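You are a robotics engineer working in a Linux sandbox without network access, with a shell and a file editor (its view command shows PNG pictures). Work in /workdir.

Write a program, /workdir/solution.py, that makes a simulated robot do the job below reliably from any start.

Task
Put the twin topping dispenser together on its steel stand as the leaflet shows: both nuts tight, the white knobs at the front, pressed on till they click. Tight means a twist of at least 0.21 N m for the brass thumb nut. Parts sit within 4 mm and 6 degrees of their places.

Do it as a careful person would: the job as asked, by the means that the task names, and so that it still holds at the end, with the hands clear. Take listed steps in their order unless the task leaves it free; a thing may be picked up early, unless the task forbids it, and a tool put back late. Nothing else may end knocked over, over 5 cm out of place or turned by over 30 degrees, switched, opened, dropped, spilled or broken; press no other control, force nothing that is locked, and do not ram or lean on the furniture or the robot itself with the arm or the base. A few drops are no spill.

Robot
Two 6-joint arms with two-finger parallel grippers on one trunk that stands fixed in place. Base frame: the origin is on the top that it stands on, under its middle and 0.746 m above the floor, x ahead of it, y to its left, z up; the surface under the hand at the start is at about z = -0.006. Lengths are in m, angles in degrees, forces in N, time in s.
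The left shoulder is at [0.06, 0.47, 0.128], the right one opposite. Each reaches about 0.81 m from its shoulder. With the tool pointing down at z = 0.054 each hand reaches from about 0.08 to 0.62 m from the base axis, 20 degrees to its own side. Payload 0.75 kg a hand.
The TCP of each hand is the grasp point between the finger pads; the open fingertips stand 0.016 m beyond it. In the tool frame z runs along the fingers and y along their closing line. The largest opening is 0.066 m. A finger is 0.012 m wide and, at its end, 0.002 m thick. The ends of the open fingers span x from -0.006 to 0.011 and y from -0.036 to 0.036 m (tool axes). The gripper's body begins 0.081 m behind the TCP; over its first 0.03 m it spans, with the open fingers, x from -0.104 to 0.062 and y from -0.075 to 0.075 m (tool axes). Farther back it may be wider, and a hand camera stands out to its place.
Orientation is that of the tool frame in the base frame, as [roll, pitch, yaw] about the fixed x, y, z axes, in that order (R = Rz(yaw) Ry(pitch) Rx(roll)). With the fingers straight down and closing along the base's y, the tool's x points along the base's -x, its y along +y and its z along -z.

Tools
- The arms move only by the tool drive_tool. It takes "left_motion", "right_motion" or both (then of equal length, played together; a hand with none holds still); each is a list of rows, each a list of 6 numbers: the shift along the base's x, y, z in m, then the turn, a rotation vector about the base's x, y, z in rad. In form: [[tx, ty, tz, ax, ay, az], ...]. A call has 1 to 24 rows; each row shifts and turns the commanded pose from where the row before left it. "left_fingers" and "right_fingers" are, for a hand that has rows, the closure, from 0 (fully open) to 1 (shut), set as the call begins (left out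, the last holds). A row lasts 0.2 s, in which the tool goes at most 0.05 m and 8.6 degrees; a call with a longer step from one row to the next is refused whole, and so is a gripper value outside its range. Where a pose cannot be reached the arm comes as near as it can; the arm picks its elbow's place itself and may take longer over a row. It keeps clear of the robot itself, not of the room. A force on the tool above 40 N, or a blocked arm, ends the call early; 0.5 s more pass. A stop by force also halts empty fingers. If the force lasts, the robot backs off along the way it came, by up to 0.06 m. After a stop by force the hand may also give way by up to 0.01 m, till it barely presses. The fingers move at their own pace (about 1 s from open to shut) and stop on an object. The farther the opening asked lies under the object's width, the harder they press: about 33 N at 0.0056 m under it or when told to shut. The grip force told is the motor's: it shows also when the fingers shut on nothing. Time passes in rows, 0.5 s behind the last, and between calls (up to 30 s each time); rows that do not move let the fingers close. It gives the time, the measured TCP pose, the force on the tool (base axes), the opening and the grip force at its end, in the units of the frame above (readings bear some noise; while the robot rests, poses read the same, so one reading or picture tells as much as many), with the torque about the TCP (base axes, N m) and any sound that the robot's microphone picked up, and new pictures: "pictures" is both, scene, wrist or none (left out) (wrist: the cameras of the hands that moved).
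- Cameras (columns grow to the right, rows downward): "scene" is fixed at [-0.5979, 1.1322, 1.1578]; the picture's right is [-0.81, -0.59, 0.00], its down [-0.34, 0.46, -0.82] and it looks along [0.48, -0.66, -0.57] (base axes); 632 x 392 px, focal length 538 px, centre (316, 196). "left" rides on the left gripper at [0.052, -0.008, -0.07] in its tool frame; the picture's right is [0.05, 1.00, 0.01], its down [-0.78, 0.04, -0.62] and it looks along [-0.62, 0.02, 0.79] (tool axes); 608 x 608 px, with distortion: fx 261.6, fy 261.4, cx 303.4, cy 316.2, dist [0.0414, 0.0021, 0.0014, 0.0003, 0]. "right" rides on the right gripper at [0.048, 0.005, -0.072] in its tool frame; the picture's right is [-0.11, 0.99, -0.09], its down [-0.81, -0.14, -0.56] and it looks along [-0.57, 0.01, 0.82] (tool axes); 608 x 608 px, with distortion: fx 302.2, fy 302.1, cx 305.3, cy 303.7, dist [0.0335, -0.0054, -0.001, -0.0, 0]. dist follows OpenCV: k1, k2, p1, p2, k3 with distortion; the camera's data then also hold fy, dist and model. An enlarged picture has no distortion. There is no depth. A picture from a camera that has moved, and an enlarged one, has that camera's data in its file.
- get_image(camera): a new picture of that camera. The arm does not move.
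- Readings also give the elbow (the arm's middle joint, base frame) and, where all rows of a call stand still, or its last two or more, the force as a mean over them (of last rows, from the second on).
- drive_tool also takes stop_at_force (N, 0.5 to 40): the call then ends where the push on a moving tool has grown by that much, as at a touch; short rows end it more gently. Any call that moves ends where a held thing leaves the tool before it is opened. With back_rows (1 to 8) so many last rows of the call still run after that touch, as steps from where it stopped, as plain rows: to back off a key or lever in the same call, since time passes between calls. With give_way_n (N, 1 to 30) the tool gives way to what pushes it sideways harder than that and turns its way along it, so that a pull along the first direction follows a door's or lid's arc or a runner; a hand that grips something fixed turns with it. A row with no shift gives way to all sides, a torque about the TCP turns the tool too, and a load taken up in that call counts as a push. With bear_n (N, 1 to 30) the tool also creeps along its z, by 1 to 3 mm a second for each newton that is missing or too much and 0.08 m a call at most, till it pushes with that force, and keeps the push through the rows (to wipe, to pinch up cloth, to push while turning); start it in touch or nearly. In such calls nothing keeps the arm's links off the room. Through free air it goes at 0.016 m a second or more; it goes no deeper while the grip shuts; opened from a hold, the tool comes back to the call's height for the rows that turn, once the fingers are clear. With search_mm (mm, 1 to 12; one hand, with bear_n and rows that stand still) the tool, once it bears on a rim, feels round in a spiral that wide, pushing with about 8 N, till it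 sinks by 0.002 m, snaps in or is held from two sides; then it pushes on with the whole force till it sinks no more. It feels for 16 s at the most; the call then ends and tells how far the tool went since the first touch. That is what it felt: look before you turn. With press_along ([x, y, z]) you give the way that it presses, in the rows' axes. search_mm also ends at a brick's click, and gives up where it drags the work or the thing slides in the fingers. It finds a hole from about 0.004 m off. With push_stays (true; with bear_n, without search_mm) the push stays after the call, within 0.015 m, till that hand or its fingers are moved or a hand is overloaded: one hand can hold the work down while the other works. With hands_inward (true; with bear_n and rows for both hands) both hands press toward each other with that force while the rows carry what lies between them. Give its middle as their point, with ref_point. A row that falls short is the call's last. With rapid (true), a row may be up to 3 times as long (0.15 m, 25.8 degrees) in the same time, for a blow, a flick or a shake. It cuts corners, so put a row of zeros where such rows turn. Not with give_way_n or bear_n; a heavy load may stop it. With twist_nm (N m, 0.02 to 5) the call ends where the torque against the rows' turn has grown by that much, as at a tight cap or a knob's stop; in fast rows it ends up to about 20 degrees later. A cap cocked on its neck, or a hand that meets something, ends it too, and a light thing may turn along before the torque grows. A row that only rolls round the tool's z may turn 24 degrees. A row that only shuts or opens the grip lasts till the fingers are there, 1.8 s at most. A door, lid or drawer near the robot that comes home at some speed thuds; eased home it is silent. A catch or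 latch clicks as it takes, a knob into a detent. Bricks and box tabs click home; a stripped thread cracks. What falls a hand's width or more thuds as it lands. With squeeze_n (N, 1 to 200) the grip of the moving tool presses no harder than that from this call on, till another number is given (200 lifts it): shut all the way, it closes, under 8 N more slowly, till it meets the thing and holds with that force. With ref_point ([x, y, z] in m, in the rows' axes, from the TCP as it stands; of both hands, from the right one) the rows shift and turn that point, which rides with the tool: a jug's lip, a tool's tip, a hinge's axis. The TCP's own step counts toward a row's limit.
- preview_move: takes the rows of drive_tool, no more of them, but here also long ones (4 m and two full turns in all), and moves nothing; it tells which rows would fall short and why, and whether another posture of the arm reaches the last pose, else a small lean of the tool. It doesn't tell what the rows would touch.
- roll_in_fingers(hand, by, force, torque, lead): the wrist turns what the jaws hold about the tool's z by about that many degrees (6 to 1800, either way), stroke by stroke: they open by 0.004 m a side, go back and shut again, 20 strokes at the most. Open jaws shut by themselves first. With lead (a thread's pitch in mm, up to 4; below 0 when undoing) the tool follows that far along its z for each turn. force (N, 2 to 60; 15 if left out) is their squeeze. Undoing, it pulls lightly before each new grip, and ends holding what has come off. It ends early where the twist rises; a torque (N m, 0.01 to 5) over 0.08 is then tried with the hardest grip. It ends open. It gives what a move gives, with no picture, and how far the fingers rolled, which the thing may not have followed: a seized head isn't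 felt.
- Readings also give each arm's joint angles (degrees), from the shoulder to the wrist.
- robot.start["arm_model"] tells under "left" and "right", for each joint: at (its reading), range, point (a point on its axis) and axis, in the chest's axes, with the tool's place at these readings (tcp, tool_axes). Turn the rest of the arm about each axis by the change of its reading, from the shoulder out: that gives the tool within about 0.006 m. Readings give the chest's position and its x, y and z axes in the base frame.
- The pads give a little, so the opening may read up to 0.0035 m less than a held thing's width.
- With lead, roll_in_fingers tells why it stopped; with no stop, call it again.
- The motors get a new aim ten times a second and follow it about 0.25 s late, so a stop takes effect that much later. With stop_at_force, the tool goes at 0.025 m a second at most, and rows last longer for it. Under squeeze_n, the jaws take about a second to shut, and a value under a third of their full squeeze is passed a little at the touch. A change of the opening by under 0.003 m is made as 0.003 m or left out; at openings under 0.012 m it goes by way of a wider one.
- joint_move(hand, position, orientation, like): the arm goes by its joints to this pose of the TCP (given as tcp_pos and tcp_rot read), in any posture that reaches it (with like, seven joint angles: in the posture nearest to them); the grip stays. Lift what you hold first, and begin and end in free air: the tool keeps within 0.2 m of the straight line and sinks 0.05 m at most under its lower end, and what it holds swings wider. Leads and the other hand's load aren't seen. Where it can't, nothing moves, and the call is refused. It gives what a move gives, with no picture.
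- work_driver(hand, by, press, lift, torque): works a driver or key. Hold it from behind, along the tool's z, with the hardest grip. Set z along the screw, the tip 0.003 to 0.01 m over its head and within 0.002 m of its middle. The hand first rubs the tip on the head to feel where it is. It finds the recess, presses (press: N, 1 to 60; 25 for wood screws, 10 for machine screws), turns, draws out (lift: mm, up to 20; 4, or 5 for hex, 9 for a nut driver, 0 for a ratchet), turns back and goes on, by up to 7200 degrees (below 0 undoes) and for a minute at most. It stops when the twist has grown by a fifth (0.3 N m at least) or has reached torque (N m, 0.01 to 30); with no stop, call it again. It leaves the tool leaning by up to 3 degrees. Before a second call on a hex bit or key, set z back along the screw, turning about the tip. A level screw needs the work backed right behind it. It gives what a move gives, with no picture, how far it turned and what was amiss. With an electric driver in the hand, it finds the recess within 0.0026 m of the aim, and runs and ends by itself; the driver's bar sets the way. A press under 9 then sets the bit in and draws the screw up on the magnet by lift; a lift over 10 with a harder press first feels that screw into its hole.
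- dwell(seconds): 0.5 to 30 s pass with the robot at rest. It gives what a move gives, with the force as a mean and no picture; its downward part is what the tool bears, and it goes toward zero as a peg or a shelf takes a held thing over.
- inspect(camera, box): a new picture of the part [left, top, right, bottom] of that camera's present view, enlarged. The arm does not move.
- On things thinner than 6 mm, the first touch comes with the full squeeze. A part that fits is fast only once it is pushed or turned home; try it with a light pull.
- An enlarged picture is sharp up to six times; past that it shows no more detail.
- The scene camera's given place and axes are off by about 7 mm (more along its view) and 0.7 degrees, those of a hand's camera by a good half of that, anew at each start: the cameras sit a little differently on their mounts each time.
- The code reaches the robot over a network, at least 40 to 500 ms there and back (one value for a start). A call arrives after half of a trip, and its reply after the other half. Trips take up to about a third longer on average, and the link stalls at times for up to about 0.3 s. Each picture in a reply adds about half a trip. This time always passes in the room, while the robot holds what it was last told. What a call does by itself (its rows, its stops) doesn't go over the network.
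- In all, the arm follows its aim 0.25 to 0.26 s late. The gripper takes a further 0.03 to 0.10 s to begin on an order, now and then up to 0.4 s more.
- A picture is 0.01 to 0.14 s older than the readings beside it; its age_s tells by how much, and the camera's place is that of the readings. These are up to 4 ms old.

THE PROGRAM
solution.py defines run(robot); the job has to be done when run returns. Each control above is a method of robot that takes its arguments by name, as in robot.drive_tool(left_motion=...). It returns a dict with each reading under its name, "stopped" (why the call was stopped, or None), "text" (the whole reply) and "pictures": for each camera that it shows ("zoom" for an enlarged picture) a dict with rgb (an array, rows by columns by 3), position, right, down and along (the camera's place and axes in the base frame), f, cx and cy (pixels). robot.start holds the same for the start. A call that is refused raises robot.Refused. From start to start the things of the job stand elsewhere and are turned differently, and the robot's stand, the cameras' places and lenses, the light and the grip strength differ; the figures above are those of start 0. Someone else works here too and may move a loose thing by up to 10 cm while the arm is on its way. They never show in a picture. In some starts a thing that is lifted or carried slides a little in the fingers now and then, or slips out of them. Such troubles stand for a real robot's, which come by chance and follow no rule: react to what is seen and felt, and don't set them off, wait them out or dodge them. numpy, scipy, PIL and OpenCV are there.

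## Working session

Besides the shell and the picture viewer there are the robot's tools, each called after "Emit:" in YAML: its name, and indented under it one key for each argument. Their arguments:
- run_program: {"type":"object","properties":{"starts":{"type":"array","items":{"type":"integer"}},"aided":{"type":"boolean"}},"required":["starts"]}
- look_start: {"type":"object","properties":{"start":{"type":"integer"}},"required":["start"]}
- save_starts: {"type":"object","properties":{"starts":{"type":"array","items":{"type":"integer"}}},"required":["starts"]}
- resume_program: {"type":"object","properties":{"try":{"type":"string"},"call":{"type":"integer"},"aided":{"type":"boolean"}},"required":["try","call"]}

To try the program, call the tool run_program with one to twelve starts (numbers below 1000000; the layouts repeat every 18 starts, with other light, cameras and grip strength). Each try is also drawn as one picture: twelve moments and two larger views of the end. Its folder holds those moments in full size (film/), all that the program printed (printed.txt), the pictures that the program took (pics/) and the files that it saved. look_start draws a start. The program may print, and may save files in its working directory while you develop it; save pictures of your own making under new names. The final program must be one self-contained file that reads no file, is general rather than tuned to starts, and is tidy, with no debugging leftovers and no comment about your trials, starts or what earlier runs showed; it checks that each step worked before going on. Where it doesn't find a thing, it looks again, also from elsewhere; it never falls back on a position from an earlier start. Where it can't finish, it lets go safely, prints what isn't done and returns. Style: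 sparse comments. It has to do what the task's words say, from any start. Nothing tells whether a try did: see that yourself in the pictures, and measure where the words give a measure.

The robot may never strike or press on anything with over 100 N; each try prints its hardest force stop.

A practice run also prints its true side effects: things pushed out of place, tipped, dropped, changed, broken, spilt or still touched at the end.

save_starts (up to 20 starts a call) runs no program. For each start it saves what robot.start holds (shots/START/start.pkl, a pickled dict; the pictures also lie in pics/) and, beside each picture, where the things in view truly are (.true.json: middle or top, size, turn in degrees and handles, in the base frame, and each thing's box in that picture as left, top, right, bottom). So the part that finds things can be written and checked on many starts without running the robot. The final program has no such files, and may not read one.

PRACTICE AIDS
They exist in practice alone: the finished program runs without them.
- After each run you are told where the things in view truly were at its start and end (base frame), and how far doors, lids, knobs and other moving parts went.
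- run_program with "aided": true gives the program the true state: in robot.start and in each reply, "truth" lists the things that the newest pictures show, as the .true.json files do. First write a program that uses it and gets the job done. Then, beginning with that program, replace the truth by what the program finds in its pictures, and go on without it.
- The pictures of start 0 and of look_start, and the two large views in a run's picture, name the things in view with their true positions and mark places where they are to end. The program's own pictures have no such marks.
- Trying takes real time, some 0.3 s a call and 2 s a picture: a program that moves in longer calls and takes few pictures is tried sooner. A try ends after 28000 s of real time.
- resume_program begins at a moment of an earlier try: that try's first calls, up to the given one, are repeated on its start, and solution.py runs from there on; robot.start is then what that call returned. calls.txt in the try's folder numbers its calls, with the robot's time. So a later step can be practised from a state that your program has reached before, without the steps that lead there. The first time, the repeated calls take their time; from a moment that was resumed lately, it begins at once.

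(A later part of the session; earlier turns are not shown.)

```bash
cd /workdir && cat src/10_geom.py
```

```text
"""Assembles the twin topping dispenser: dish, bridge, nuts, chutes, wheels, hoppers, knobs, lids."""
import collections
import contextlib
import copy
import functools
import itertools

import cv2
import numpy as np
from scipy.sparse import csr_matrix
from scipy.sparse.csgraph import dijkstra
from scipy.spatial import ConvexHull
from scipy.spatial.transform import Rotation

MM = 1e-3
DEG = np.pi / 180


class Failed(Exception):
    """A step did not work."""


class Lost(Failed):
    """A body is not where it was thought to be."""

    def __init__(self, body, how):
        super().__init__(f"a {body.kind} {how}")
        self.body = body


# ---------------------------------------------------------------- poses

def shift(x=0.0, y=0.0, z=0.0):
    T = np.eye(4)
    T[:3, 3] = x, y, z
    return T


def turn(x=0.0, y=0.0, z=0.0):
    T = np.eye(4)
    T[:3, :3] = cv2.Rodrigues(np.array([x, y, z], float))[0]
    return T


def inv(T):
    out = np.eye(4)
    out[:3, :3] = T[:3, :3].T
    out[:3, 3] = -T[:3, 3] @ T[:3, :3]
    return out


def apply(T, points):
    return np.asarray(points) @ T[:3, :3].T + T[:3, 3]


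def between(A, B):
    """Shift and rotation vector that lead from pose A to pose B."""
    return np.r_[B[:3, 3] - A[:3, 3], Rotation.from_matrix(B[:3, :3] @ A[:3, :3].T).as_rotvec()]


def stepped(T, step):
    out = turn(*step[3:6]) @ T
    out[:3, 3] = T[:3, 3] + step[:3]
    return out


def apart(A, B):
    step = between(A, B)
    return norm(step[:3]), norm(step[3:])


def heading(T):
    return np.arctan2(T[1, 0], T[0, 0])


def direction(bearing, rise):
    return np.array([np.cos(bearing) * np.cos(rise), np.sin(bearing) * np.cos(rise), np.sin(rise)])


def norm(v):
    return np.sqrt(np.sum(np.square(v), axis=-1))


def unit(v):
    return v / np.maximum(norm(v), 1e-12)[..., None]


UP = np.array([0.0, 0.0, 1.0])
DOWN = turn(y=np.pi)


# ---------------------------------------------------------------- arm model

UPPER_ARM = np.array([0.0595, 0.0, 0.3])
FOREARM = 0.3
WRIST_TO_TCP = 0.1997
JOINT_LOW = np.array([-168, -98, 20, -168, 12, -168]) * DEG
JOINT_HIGH = np.array([168, 67, 170, 168, 122, 168]) * DEG
JOINT_MARGIN = np.array([6, 6, 16, 6, 7, 6]) * DEG
# spread of the joint offsets, of the camera's pose on its bracket and of the pose of the arm's foot
ERROR_SPREAD = np.r_[np.array([0.7, 0.7, 0.7, 2, 2, 4]) * DEG, np.repeat([4 * MM, 0.3 * DEG, 2 * MM, 0.2 * DEG], 3)]


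def read_pose(reply, side):
    T = shift(*reply[side + "_tcp_pos"])
    T[:3, :3] = Rotation.from_euler("xyz", reply[side + "_tcp_rot"], degrees=True).as_matrix()
    return T


def camera_pose(picture):
    T = shift(*picture["position"])
    u, _, v = np.linalg.svd(np.array([picture["right"], picture["down"], picture["along"]]).T)
    T[:3, :3] = u @ v
    return T


class Chain:
    """Kinematics of one arm, with the errors of its joint readings and of its camera's place."""

    def __init__(self, side, start):
        self.side = side
        model = start["arm_model"][side]
        self.shoulder = np.add(model["point"][1], start["chest position"])
        self.out = np.sign(self.shoulder[1])
        mirrored = np.sign(model["axis"][0][2])
        self.signs = np.array([mirrored, 1, 1, mirrored, 1, mirrored])
        self.bracket = inv(read_pose(start, side)) @ camera_pose(start["pictures"][side])
        self.set_errors(np.zeros(18))

    def set_errors(self, errors):
        self.errors, self.offsets = errors, errors[:6]
        self.mount = stepped(self.bracket, errors[6:12])
        self.foot = stepped(shift(*self.shoulder), errors[12:]) @ shift(*-self.shoulder)

    def actual(self, q):
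        """Where the tool truly is at these joint readings."""
        return self.foot @ self.forward(q + self.offsets)

    def readings(self, T):
        """The joint readings at which the tool truly has this pose."""
        return self.inverse(inv(self.foot) @ T) - self.offsets

    def frames(self, q):
        upper = shift(*self.shoulder) @ turn(z=q[0]) @ turn(y=q[1])
        fore = upper @ shift(*UPPER_ARM) @ turn(y=q[2])
        wrist = fore @ shift(z=FOREARM) @ turn(z=q[3])
        return upper, fore, wrist, wrist @ turn(y=q[4]) @ turn(z=q[5]) @ shift(z=WRIST_TO_TCP)

    def forward(self, q):
        return self.frames(q)[3]

    def jacobian(self, q, point):
        upper, fore, wrist, tool = (T[:3] for T in self.frames(q))
        axes = np.array([[0, 0, 1], upper[:, 1], fore[:, 1], fore[:, 2], wrist[:, 1], tool[:, 2]])
        pivots = np.array([upper[:, 3]] * 2 + [fore[:, 3]] + [wrist[:, 3]] * 3)
        return np.r_[np.cross(axes, point - pivots).T, axes.T]

    def inverse(self, T):
        """Joint angles for tool poses; the arm is stretched toward a pose that is too far."""
        w = T[..., :3, 3] - T[..., :3, 2] * WRIST_TO_TCP - self.shoulder
        length, kink = norm(UPPER_ARM), np.arctan2(UPPER_ARM[0], UPPER_ARM[2])
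        bend = np.arccos(np.clip((norm(w) ** 2 - length ** 2 - FOREARM ** 2) / (2 * length * FOREARM), -1, 1))
        q0 = np.arctan2(w[..., 1], w[..., 0])
        q1 = (np.arctan2(norm(w[..., :2]), w[..., 2]) - kink
              - np.arctan2(FOREARM * np.sin(bend), length + FOREARM * np.cos(bend)))
        level = (T[..., 0, :3] + 1j * T[..., 1, :3]) * np.exp(-1j * q0)[..., None]
        pitched = (T[..., 2, :3] + 1j * level.real) * np.exp(-1j * (q1 + bend + kink))[..., None]
        x, y, z = pitched.imag, level.imag, pitched.real
        return np.stack([q0, q1, bend + kink, np.arctan2(y[..., 2], x[..., 2]),
                         np.arccos(np.clip(z[..., 2], -1, 1)), np.arctan2(z[..., 1], -z[..., 0])], -1)

    def strain(self, T):
        """How awkward tool poses are for the arm; infinite where they are out of reach."""
        q = self.readings(T)
        leeway = np.minimum(q - JOINT_LOW, JOINT_HIGH - q)
        cost = 3 * np.exp(-leeway / JOINT_MARGIN).sum(-1) + norm(q[..., [3, 5]] / 2.5) ** 2
        return np.where(leeway.min(-1) > 2 * DEG, cost, np.inf)
```

```bash
cd /workdir && cat src/70_job.py
```

```text
# ---------------------------------------------------------------- the job

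# hand poses of the first look round: x, y to the arm's own side, z, then inward turn, pitch and roll in degrees
SURVEY = [(0.31, 0.48, 0.22, -10, -25, 10), (0.39, 0.44, 0.2, 40, 5, 0), (0.32, 0.41, 0.28, 90, -25, -10),
          (0.23, 0.38, 0.28, 130, -25, -5), (0.4, 0.18, 0.28, 140, -20, -15), (0.34, 0.11, 0.2, 75, 25, 0),
          (0.33, 0.29, 0.28, 50, -15, -20), (0.25, 0.15, 0.2, 30, 0, 10), (0.39, 0.14, 0.28, -50, -20, 15),
          (0.17, 0.21, 0.28, -10, -15, 5), (0.19, 0.2, 0.28, 20, -20, 10)]
SEARCHED = [(0.15, 0.25), (0.45, 0.35), (0.2, 0), (0.5, 0), (0.15, -0.25), (0.4, -0.35)]
# what each part sits on, its place in that one's frame and how deep it goes in, in mm
SEATS = {"dish": ("stand", (0, 0, 12.1), 4.5),
         "bridge": ("stand", (0, 0, POST_TOP), STUD_TOP - POST_TOP),
         "nut": ("stand", (0, POST_Y, POST_TOP + 8), 12),
         "chute": ("bridge", (0, WINDOW_Y, -16), 24),
         "wheel": ("chute", (0, 0, 52.5), 22),
         "hopper": ("chute", (0, 0, 44), 10),
         "knob": ("wheel", (-44, 0, 0), 15),
         "lid": ("hopper", (0, 0, 117), 8)}
# how a part may have slid and turned between the fingers
SLIDES = [shift(x * MM, 0, z * MM) @ turn(y=angle * DEG) for angle in (0, -14, 14, -30, 30)
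          for x, z in ((0, 0), (0, 7), (-7, 3), (7, 3))]
SIDE_NAMES = {0: "", 1: "left ", -1: "right "}
UNSEEN = 0.33
FASTENED = ("nut", "knob")
SEATED = np.array([0.4 * MM, 0.4 * MM, 0.2 * MM, 0.1 * DEG, 0.1 * DEG, 0.4 * DEG])
STANDING = np.array([MM, MM, 0.05 * MM, 0.01 * DEG, 0.01 * DEG, 0.5 * DEG])
THREAD = 8.5 * MM
STROKE = 158 * DEG
RUNNING_TWIST, TIGHT = 0.12, 0.32
FULL_SQUEEZE = 200
# how far the waist may be aimed ahead for a lasting push; a harder one is cut short by the robot
STEADY_LEAD = 7 * DEG


class Job(Rig):
    def __init__(self, robot):
        super().__init__(robot)
        self.stand, self.lenses, self.built = None, {}, {}
        self.last_seen, self.missed, self.faults = {}, set(), []

    def survey(self):
        for arm in sorted(self.arms, key=lambda a: -abs(a.tool[1, 3])):
            self.park(arm)
        views = []
        for pose in SURVEY:
            self.drive({arm: [arm.posture(*pose)] for arm in self.arms}, opening=OPENING)
            views += [self.view(arm) for arm in self.arms]
        self.lenses = {view.arm: view for view in views}
        self.table, agreeing = calibrate(views, self.arms)
        colours = top_colours(views, self.table)
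        self.scale = rough_scale(self.table, colours, views)
        self.bodies += find(self, "stand", 1, colours, views)
        if not self.bodies and not self.search("stand"):
            raise Failed("the stand is nowhere to be seen")
        self.stand = self.built["stand", 0] = self.bodies[0]
        for kind, count in COUNTS.items():
            self.bodies += find(self, kind, count, colours, views, tumbled=kind == "nut")
            if kind == "bridge":
                self.refine_scale(views)
                self.bodies += find_leaflet(self.table, colours, views, self.stand)
        self.rests = [(Shape([box(*b.shape.high / MM + 18)]), b.pose) for b in self.bodies if b.kind in ("bridge", "knob")]
        self.knob_rest = find_rest(self.loose("knob"), self.table, views, self.bodies)
        log(self.scale, self.table, agreeing, [(b.kind, round(b.agreement, 2)) for b in self.bodies])

    def refine_scale(self, views):
        for _ in range(4):
            self.scale = round(self.scale * growth(self.bodies, views, self.bodies), 4)
            for body in self.bodies:
                body.shape = shape_of(body.kind, self.scale)
                fit({body: LYING}, best_views(body, views, self.bodies, 9), self.bodies, 1.5 * MM, 0.5 * MM)

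    def look_around(self, point, distance=0.36):
        """Views of the table around a point, from several sides."""
        views = []
        for arm in sorted(self.arms, key=lambda a: norm(a.shoulder - point)):
            options = list(sights(self, arm, point, distance, (45, 60, 75)))
            chosen = []
            for _ in range(min(len(options), 4 - len(views))):
                chosen.append(max(options, key=lambda o: o[0][2] * np.prod([norm(o[0] - c[0]) for c in chosen])))
                self.park(self.other(arm))
                self.travel(arm, chosen[-1][1], opening=OPENING)
                views.append(self.view(arm))
        return views

    def search(self, kind):
        """Looks for a missing part where it was last, then all over the table. Tells whether it was found."""
        last = self.last_seen.get(kind, (0.3, 0))
        for place in [last] + sorted(SEARCHED, key=lambda place: norm(np.subtract(place, last))):
            views = self.look_around(np.r_[place, self.table])
            found = views and find(self, kind, 1, top_colours(views, self.table), views, tumbled=True)
            if found and found[0].agreement < CLEAR:
                views += self.look_around(found[0].middle, 0.28)
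                found = find(self, kind, 1, top_colours(views, self.table), views, tumbled=True)
            log("search", len(views), [(b.pose[:3, 3], b.pose[2, :3], b.agreement) for b in found])
            show("search", views, found)
            if found:
                self.bodies += found
                return True
        return False

    def faces_as_thought(self, knob):
        """Looks at one end of a loose knob and corrects which way round it is taken to lie."""
        point, axis = knob.pose[:3, 3], knob.pose[:3, 0]
        blockers = self.fixtures + [(b.shape, b.placed) for b in self.bodies if b is not knob]
        options = [(abs(sight @ axis) - norm(arm.shoulder - point) / 2, arm, q) for arm in self.arms for distance in (0.25, 0.34)
                   for sight, q in sights(self, arm, point, distance, (35, 45, 55, 65))
                   if not hidden(point + distance * sight, point[None], blockers)[0]]
        if not options:
            return True
        _, arm, q = max(options, key=lambda option: option[0])
        self.park(self.other(arm))
        self.travel(arm, q, opening=OPENING)
        view = self.close_view(arm, self.lenses[arm], point, 0.07)
        self.confirm(knob, view)
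        if bored_end(knob, view) > 0:
            return True
        knob.pose = knob.pose @ turn(z=np.pi)
        return False

    def confirm(self, body, view):
        before = body.pose
        fit({body: LYING}, [view], self.bodies)
        log("look", between(before, body.pose), agreement(body, [view], self.bodies))
        show("look", [view], [body])
        if agreement(body, [view], self.bodies) < min(0.4, 0.75 * body.agreement):
            raise Lost(body, "has been moved")

    def loose(self, kind):
        return [b for b in self.bodies if b.kind == kind and b not in self.built.values()]

    def support(self, kind, side):
        below = SEATS[kind][0]
        return self.built[below, 0 if below in ("stand", "bridge") else side]

    def seat(self, kind, side):
        place = np.array(SEATS[kind][1]) * [1, side, 1]
        return self.support(kind, side).placed @ shift(*place * MM * self.scale)

    def way_out(self, kind):
        """The direction in which a part leaves its seat."""
        return -self.stand.pose[:3, 0] if kind == "knob" else UP

    def plan(self, body, side):
        seats = [self.seat(body.kind, side) @ T for T in same_poses(body.kind)]
        return transfers(self, body, seats, shift(*self.way_out(body.kind) * (SEATS[body.kind][2] * MM * self.scale + 0.022)))

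    def close_on(self, body, arm, grip):
        """Goes in on a body from just before it and grips it."""
        self.move(arm, body.placed @ grip.backed(0.006), opening=grip.opening(12 * MM))
        self.reach(arm, body.placed @ grip.backed(0.006), 3 * MM)
        self.move(arm, shift(z=MM) @ body.placed @ grip.pose, 0.2)
        self.reach(arm, body.placed @ grip.pose)
        self.set_fingers(arm, 0, squeeze_n=FULL_SQUEEZE)
        log("width", arm.width, grip.width, between(body.placed @ grip.pose, arm.tool))
        if abs(arm.width - grip.width) > 4 * MM:
            self.back_off(arm, grip, 12 * MM)
            return False
        return True

    def back_off(self, arm, grip, play=7 * MM):
        self.set_fingers(arm, grip.opening(play))
        self.move(arm, arm.tool @ shift(z=-grip.depth - 0.025))

    def look_at_held(self, arm):
        body, view = arm.held, self.view(arm)
        before = body.placed
        fit({body: ADRIFT / 2}, [view], self.bodies, 3 * MM, 0.4 * MM)
        log("held", between(before, body.placed), agreement(body, [view], self.bodies))
        show("held", [view], [body])
        if arm.width < 4 * MM and agreement(body, [view], self.bodies) < 0.2:
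            raise Lost(arm.let_go(), "is not in the fingers")

    def pick(self, body, arm, grip):
        self.park(self.other(arm))
        self.travel(arm, arm.readings(body.pose @ grip.backed(0.03)), opening=OPENING)
        self.confirm(body, self.view(arm))
        self.setbacks.append(body.pose @ grip.pose)
        if not self.close_on(body, arm, grip):
            raise Lost(body, "was not gripped")
        self.setbacks.pop()
        freed = levered(self, body)
        arm.take(body, grip)
        if freed is not None:
            self.lever_out(arm, freed)
        else:
            self.move(arm, shift(z=0.035) @ arm.tool if body.placed[2, 3] > 0.07 else lifted(arm.tool), 0.3)
        self.look_at_held(arm)

    def lever_out(self, arm, freed):
        """Levers a knob out from between the rails, and makes sure that its rest stays behind."""
        start, rest = arm.tool, self.knob_rest
        self.move(arm, freed @ inv(arm.held.pose), 0.2, touching=True)
        self.move(arm, shift(z=0.03) @ arm.tool, 0.15)
        self.move(arm, shift(z=0.045) @ start, 0.3)
        views = [self.view(arm)]
        left, taken = (best_fitting([Body("rest", rest.shape, T @ rest.pose @ turn(z=angle * DEG)) for angle in range(-9, 10, 3)],
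                                    views, self.bodies, 0.012) for T in (np.eye(4), arm.tool @ inv(start)))
        log("rest", left.agreement, taken.agreement, between(rest.pose, left.pose))
        show("rest", views, [left, taken])
        if taken.agreement > max(left.agreement, UNSEEN):
            self.move(arm, start, 0.1, touching=True)
            arm.let_go()
            self.back_off(arm, arm.grip)
            raise Failed("a knob sticks in its rest")
        for knob in self.loose("knob"):
            if not knob.holder and apart(knob.pose, rest.pose)[0] < 0.055 and left.agreement > UNSEEN:
                knob.pose = left.pose @ inv(rest.pose) @ knob.pose
        rest.pose = left.pose if left.agreement > UNSEEN else rest.pose

    def put_down(self, arm, pose):
        body = arm.held
        self.travel(arm, arm.readings(lifted(pose @ arm.grip.pose)))
        self.look_at_held(arm)
        self.move(arm, shift(z=8 * MM) @ pose @ inv(body.pose), 0.2)
        self.move(arm, shift(z=-MM) @ pose @ inv(body.pose), 0.08, touching=True)
        arm.let_go()
        body.pose = shift(*(body.pose - pose)[:2, 3]) @ pose
        self.back_off(arm, arm.grip)

    def free_hands(self):
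        """Draws both hands back from the work and lays aside what they hold."""
        for arm in sorted(self.arms, key=lambda a: bool(a.held)):
            close = self.clearance(arm, arm.q) < 0.01
            if close and not arm.held:
                self.set_fingers(arm, arm.width + 0.01)
                self.move(arm, arm.tool @ shift(z=-0.045), 0.2, touching=True)
            if close and arm.held:
                away = self.way_out(arm.held.kind) if arm.tool[2, 3] > 0.1 else UP
                self.move(arm, shift(*0.04 * away) @ arm.tool, 0.1, touching=True)
            if arm.held:
                self.park(self.other(arm))
                self.put_down(arm, resting_pose(self, arm))

    def built_spreads(self):
        return {b: SEATED if b.holder else STANDING for b in self.built.values()}

    def watch(self, watcher, stations, spots, radius):
        """Close views of the spots from each of these joint angles."""
        views = []
        for q in stations:
            if np.abs(q - watcher.q).max() > 3 * DEG:
                self.travel(watcher, q, opening=OPENING)
            views += [self.close_view(watcher, self.lenses[watcher], spot, radius) for spot in spots]
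        return views

    def measure(self, arm, support, spots, radius, stations):
        """Finds how the thing in an arm's hand stands to the dispenser, with the other arm looking on."""
        body, views = arm.held, self.watch(self.other(arm), stations, spots, radius) + [self.view(arm)]
        before = body.placed, support.placed
        if refit(body, [slid @ body.pose for slid in SLIDES], views, self.bodies) < UNSEEN:
            show("unseen", views, [body, support])
            raise Failed(f"a {body.kind} has shifted in the fingers")
        fit({**self.built_spreads(), body: ADRIFT}, views, self.bodies, 1.5 * MM, 0.25 * MM, steady=False)
        log("measure", between(before[0], body.placed), between(before[1], support.placed), [round(agreement(b, [v], self.bodies), 2) for b in (body, support) for v in views])
        show("measure", views, [body, support])

    def lower_in(self, body, side, arm, pose):
        """Lines a part up over its seat and lets it down; a nut only as far as the thread."""
        kind, support = body.kind, self.support(body.kind, side)
        short = THREAD * self.scale * (kind == "nut")
        entry = SEATS[kind][2] * MM * self.scale - short
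        seat = inv(support.placed) @ shift(z=short) @ pose
        self.travel(arm, arm.readings(shift(z=short + entry + 0.022) @ pose @ inv(body.pose)))
        self.move(arm, shift(z=short + entry + 0.012) @ pose @ inv(body.pose))
        ends = {"dish": (-0.07, 0.07), "bridge": (-0.11, 0.11)}.get(kind, (0,))
        spots = apply(support.placed @ seat, [(0, y, 0) for y in ends]) + UP * entry
        stations = viewpoints(self, self.other(arm), [body, support], spots, 0.065)
        corners = np.array(rectangle(*np.minimum(body.shape.high[:2], [0.025, 0.125]), 0))
        radius, reached = norm(corners[0, :2]), entry - 1.5 * MM
        for attempt in range(12):
            self.measure(arm, support, spots, 0.05 if kind == "nut" else 0.07, stations[-1:] if attempt % 4 else stations)
            heights = (apply(body.placed, corners) - apply(support.placed @ seat, corners))[:, 2]
            log("at", between(support.placed @ seat, body.placed), heights.min() / MM, heights.max() / MM)
            home = heights.mean() < (1.8 if short else 1.2) * MM and heights.max() < 2.6 * MM
            if home or reached < heights.max() < min(0.58 * entry, 6 * MM):
                return
            goal = support.placed @ seat @ inv(body.pose)
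            if heights.max() < reached:
                reached, height = heights.max() - MM, max(heights.mean() - 10 * MM, -1.5 * MM)
< truncated lines 279-338 >
...ith contextlib.suppress(Failed):
                return self.run_down(arm, nut.pose[:3, 3], width)
            self.back_off(arm, arm.grip, 0.02)
            views = [self.view(a) for a in self.arms]
            self.locate_stand(views)
            if refit(nut, [self.seat("nut", side) @ shift(z=z * MM) for z in (9, 5, 0)], views, self.bodies) < UNSEEN:
                raise Lost(nut, "fell off its stud")
        self.faults.append("a nut does not get tight")

    def slide_on(self, knob, side, arm, pose):
        """Lines a knob up with its shaft and works it on, with a light hand, up to its catch."""
        wheel, entry = self.support("knob", side), SEATS["knob"][2] * MM * self.scale
        seat = inv(wheel.placed) @ pose
        self.travel(arm, arm.readings(pose @ shift(-entry - 0.022) @ inv(knob.pose)))
        self.move(arm, pose @ shift(-entry - 0.01) @ inv(knob.pose))
        spots = [apply(wheel.placed, (wheel.shape.low[0], 0, 0))]
        stations = viewpoints(self, self.other(arm), [knob, wheel], spots, 0.04)
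        for _ in range(3):
            self.measure(arm, wheel, spots, 0.06, stations)
            home = wheel.placed @ seat
            self.settle(arm, home @ shift(-entry - 4 * MM) @ inv(knob.pose), 1.5 * MM)
            for gap in (entry + MM, entry - 4 * MM):
                point = knob.placed[:3, 3]
                self.drive({arm: [arm.q + arm.steering(point) @ (apply(home, (-gap, 0, 0)) - point)]}, 0.06, touching=True)
            for push in (1.5, 1.5, 2, 2, 3, 3):
                self.work_along(arm, knob.placed[:3, 3], home, push)
                log("slide", push, apply(inv(home), knob.placed[:3, 3]))
                if apply(inv(home), knob.placed[:3, 3])[0] > -1.5 * MM:
                    self.work_along(arm, knob.placed[:3, 3], home, 2)
                    break
            self.measure(arm, wheel, spots, 0.06, stations[-1:])
            log("on", apply(inv(wheel.holder.placed), knob.placed[:3, 3]) / self.scale)
            if apply(inv(wheel.holder.placed), knob.placed[:3, 3])[0] > (SEATS["knob"][1][0] - 2.5) * MM * self.scale:
                return
            self.move(arm, home @ shift(-entry - 0.01) @ inv(knob.pose), 0.1, touching=True)
        raise Failed("a knob does not go onto its shaft")

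    def hold_down(self, helper, side, pushed):
        """Takes hold of a hopper, if one can be reached clear of the other arm. Tells the grip."""
        for hopper in (self.built["hopper", side], self.built["hopper", -side]):
            if grip := steadying_grip(self, helper, hopper, pushed):
                self.travel(helper, helper.readings(hopper.placed @ grip.backed(0.03)), opening=OPENING)
                return grip if self.close_on(hopper, helper, grip) else None

    def press_home(self, knob, side, arm, helped):
        """Presses a knob ever harder, rocking it so that it cannot bind, till it clicks or the stand gives way."""
        helper, clicks, inward, point = self.other(arm), self.clicks, -self.way_out("knob"), knob.placed[:3, 3]
        loads = {arm: arm.give(point) @ (inward - 0.25 * UP)}
        grip = helped and self.hold_down(helper, side, arm.q + 24 * loads[arm])
        if grip:
            loads[helper] = helper.give(helper.tool[:3, 3]) @ -UP
        pivot = shift(*point) @ turn(z=heading(self.stand.pose))
        rocking = [arm.readings(pivot @ turn(y=w.real) @ turn(z=w.imag) @ inv(pivot) @ arm.tool) - arm.q for w in spiral(3.5 * DEG, 2)]
        at_ease, steady = {a: a.at_ease for a in loads}, STEADY_LEAD / abs(loads[arm][0])
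        for push in (9, 11, 13, 14.5, 16, 17.5, 19, 21, 23, 25, 27):
            aims = {a: at_ease[a] + min(push, steady) * loads[a] for a in loads}
            rows = {a: a.rows_to(aims[a], 5) for a in loads}
            shove = np.clip(push - steady, 0, 10) * loads[arm] * [1, 0, 0, 0, 0, 0]
            rows[arm] += [arm.rows_to(aims[arm] + extra, 1)[0] for extra in rocking + [shove] * 3]
            self.play(rows)
            advance = (knob.placed[:3, 3] - point) @ inward
            log("push", push, steady, apply(inv(self.built["chute", side].placed), knob.placed[:3, 3]) / self.scale)
            if self.clicks > clicks or advance > 0.012:
                break
        at_ease[arm] += arm.steering(point) @ inward * max(advance - 5 * MM, 0)
        self.play({a: a.rows_to(at_ease[a], 8) for a in loads})
        if grip:
            self.back_off(helper, grip, 12 * MM)

    def click_on(self, knob, side, arm, pose):
        """Presses a knob onto its shaft: with one hand first, then with the other holding the dispenser down."""
        seat, clicks = inv(self.stand.pose) @ pose, self.clicks
        for helped in (False, True, True):
            self.slide_on(knob, side, arm, self.stand.pose @ seat)
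            if self.clicks == clicks:
                self.press_home(knob, side, arm, helped)
            if self.clicks > clicks:
                return
            self.move(arm, shift(*0.035 * self.way_out("knob")) @ arm.tool, 0.1, touching=True)
            self.locate_stand([self.view(a) for a in self.arms])
        raise Failed("a knob does not click")

    def locate_stand(self, views):
        """Finds the stand again, as it may have been pushed."""
        stand = self.stand
        trials = [Body("stand", stand.shape, stand.pose @ turn(z=angle * DEG)) for angle in range(-9, 10)]
        others = [b for b in self.bodies if b is not stand]
        found = best_fitting(trials, views, others, 0.03)
        log("stand", between(stand.pose, found.pose), found.agreement, agreement(stand, views, others))
        if found.agreement > max(SURE, agreement(stand, views, others) + 0.1):
            stand.pose = found.pose
        show("stand", views, [stand])
        self.level_built()

    def level_built(self):
        """What is built lies flat, and within the play of its seats, once no hand bears on it."""
        for (kind, side), body in self.built.items():
            if body.holder and kind != "knob":
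                seat, play = inv(body.holder.placed) @ self.seat(kind, side), np.array([1 + (kind == "wheel"), 1, 1]) * MM
                roll = np.arctan2(body.pose[2, 1], body.pose[2, 2]) * (kind == "wheel")
                body.pose = (seat @ shift(*np.clip((body.pose - seat)[:3, 3], -play, play))
                             @ turn(z=np.clip(heading(body.pose), -DEG, DEG)) @ turn(x=roll))

    def sits_right(self, kind, side, views):
        body, released = self.built[kind, side], self.built[kind, side].pose
        self.level_built()
        seat = inv(body.holder.placed) @ self.seat(kind, side)
        rolls = range(0, 60, 12) if kind == "wheel" else [0]
        refit(body, [seat @ turn(x=roll * DEG) for roll in rolls] + [released], views, self.bodies, 0.6)
        fit({**self.built_spreads(), body: ADRIFT}, views, self.bodies, 1.5 * MM, 0.25 * MM, steady=False)
        miss, body.agreement = between(seat, body.pose), agreement(body, views, self.bodies, 0.8 * MM)
        askew = np.arccos(body.pose[0, 0]) if kind == "wheel" else norm(miss[3:])
        log("seated", miss, body.agreement)
        show("seated", views, [body, body.holder])
        if kind in FASTENED:
            return body.agreement > UNSEEN and norm(miss[:3]) < 5 * MM
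        return body.agreement > UNSEEN and norm(miss[:3]) < 3.5 * MM and miss[2] < 2 * MM and askew < 4.5 * DEG

    def check(self, kind, side, arm):
        """Looks whether a part sits in its seat. If not, it counts as loose again, unless it is fastened."""
        body, watcher = self.built[kind, side], self.other(arm)
        spots, radius = [self.seat(kind, side)[:3, 3]], max(0.07, body.shape.radius)
        views = self.watch(watcher, [watcher.q], spots, radius) + [self.view(arm)]
        right = self.sits_right(kind, side, views)
        if not right:
            self.locate_stand([self.view(a) for a in self.arms])
            views += self.watch(watcher, viewpoints(self, watcher, body.stack()[:2], spots, radius, 3), spots, radius)
            right = self.sits_right(kind, side, views)
        if kind in FASTENED:
            self.faults += [] if right else [f"a {kind} is fast, but not seen in its place"]
            body.pose = inv(body.holder.placed) @ self.seat(kind, side)
        elif not right:
            self.built.pop((kind, side)).hand_to(None)
            raise Lost(body, "is not in its seat") if body.agreement < UNSEEN else Failed(f"a {kind} does not sit right")
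        self.level_built()

    def open_sides(self, kind):
        return [side for side in ((0,) if COUNTS[kind] == 1 else (1, -1)) if (kind, side) not in self.built]

    def imagined(self, body, side):
        """The job as it will stand with this part in its seat."""
        ahead, seated = copy.copy(self), Body(body.kind, body.shape, self.seat(body.kind, side))
        ahead.built = {**self.built, (body.kind, side): seated}
        ahead.bodies = [seated if b is body else b for b in self.bodies]
        return ahead

    def choose(self, kind):
        """The part of a kind to be moved next, the side that it is for, and the transfers that take it there."""
        options = []
        for body, side in itertools.product(self.loose(kind), self.open_sides(kind)):
            chain, cost = self.plan(body, side)
            ahead = self.imagined(body, side)
            twin = sum(ahead.plan(*pair)[1] for pair in zip(ahead.loose(kind), ahead.open_sides(kind)) if chain)
            farther_first = -apart(chain[-1].pose, shift(*chain[-1].arm.shoulder))[0] if chain else 0
            options.append((cost + min(twin, 1000) + 3 * farther_first, body, side, chain))
        return min(options, key=lambda option: option[0])[1:]

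    def stranded(self):
        """The first loose part that no hand could bring to its seat when its turn comes."""
        ahead = self
        for kind in SEATS:
            while ahead.loose(kind):
                body, side, chain = ahead.choose(kind)
                if not chain:
                    return body
                ahead = ahead.imagined(body, side)

    def way_to_the_open(self, body, crowded):
        places = [pose for pose in interim_poses(self, body) if pose[0, 3] < 0.42 and apart(pose, crowded.pose)[0] > 0.15]
        return transfers(self, body, places, shift(z=0.04))[0] if places else []

    def make_room(self, body):
        """Moves a part that is hard to get at into the open, or else one that is in its way. Tells whether it could."""
        others = sorted((b for kind in SEATS for b in self.loose(kind)), key=lambda b: apart(b.pose, body.pose)[0] - b.shape.high[2])
        for mover in [body] + [b for b in others if b is not body][:3]:
            for arm, grip, pose in self.way_to_the_open(mover, body):
                log("== room", body.kind, mover.kind, arm.side, pose[:3, 3])
                self.pick(mover, arm, grip)
                self.put_down(arm, pose)
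                return True
        return False

    def install(self, kind):
        """Puts a part of this kind in its seat, or else one transfer nearer to it."""
        if not self.loose(kind):
            raise Failed(f"a {kind} is nowhere to be seen")
        body, side, chain = self.choose(kind)
        if not chain:
            raise Failed(f"no hand can bring a {kind} to its seat")
        (arm, grip, pose), *later = chain
        log("==", kind, side, arm.side, len(later), "lean", np.arccos(-grip.pose[2, 2]) / DEG, grip.width, (arm.readings(pose @ grip.pose) / DEG).round().tolist())
        if kind == "knob" and not self.faces_as_thought(body):
            return
        self.pick(body, arm, grip)
        self.setbacks.append(pose @ grip.pose)
        if later:
            self.put_down(arm, pose)
        else:
            self.put_in(body, side, arm, pose)
        self.setbacks.pop()

    def put_in(self, body, side, arm, pose):
        kind = body.kind
        if kind == "knob":
            self.click_on(body, side, arm, pose)
        else:
            self.lower_in(body, side, arm, pose)
        if kind == "nut":
            self.screw_on(body, side, arm)
        else:
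            arm.let_go()
        self.back_off(arm, arm.grip)
        body.pose = min((body.pose @ T for T in same_poses(kind) if kind != "wheel"),
                        key=lambda T: apart(T, self.seat(kind, side))[1], default=body.pose)
        body.hand_to(self.support(kind, side))
        self.built[kind, side] = body
        if kind in FASTENED:
            self.locate_stand([self.view(a) for a in self.arms])
        self.check(kind, side, arm)
        if kind == "knob":
            self.check("hopper", side, arm)

    def prepare(self, due):
        """Sees to it that every part is known and within reach. One that isn't found is looked for again when it is due."""
        for kind in SEATS:
            while len(self.loose(kind)) < len(self.open_sides(kind)) and (kind == due or kind not in self.missed):
                checkpoint()
                if not self.search(kind):
                    self.missed.add(kind)
                    break
        for _ in range(4):
            if not (body := self.stranded()) or not self.make_room(body):
                break

    def assemble(self):
        tries, trouble = collections.Counter(), None
        while kinds := [kind for kind in SEATS if self.open_sides(kind)]:
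            checkpoint()
            due = kinds[0]
            if tries[due] > 4 + 4 * COUNTS[due]:
                raise Failed(trouble or f"too many tries with a {due}")
            try:
                if trouble:
                    self.free_hands()
                    self.locate_stand(self.look_around(self.stand.pose[:3, 3]))
                if trouble or not tries:
                    self.prepare(due)
                self.install(due)
                trouble = None
            except Exception as mishap:
                log("FAILED", mishap if isinstance(mishap, Failed) else traceback.format_exc()[-500:])
                trouble = mishap
                if isinstance(mishap, Lost):
                    self.bodies.remove(mishap.body)
                    self.last_seen[mishap.body.kind] = mishap.body.pose[:2, 3]
            tries[due] += 1

    def withdraw(self):
        """Lays aside what the hands still hold and parks them, as far as that can be done."""
        for arm in self.arms * 2:
                self.free_hands()
                self.park(arm)

    def report(self):
        undone = [f"the {SIDE_NAMES[side]}{kind} is not in place" for kind in SEATS for side in self.open_sides(kind)]
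        return "Not done: " + "; ".join(self.faults + undone) if self.faults or undone else "The dispenser is put together."


def run(robot):
    job = Job(robot)
    try:
        job.survey()
        job.assemble()
    except Exception as trouble:
        job.faults.append(str(trouble))
    job.withdraw()
    print(job.report())
```

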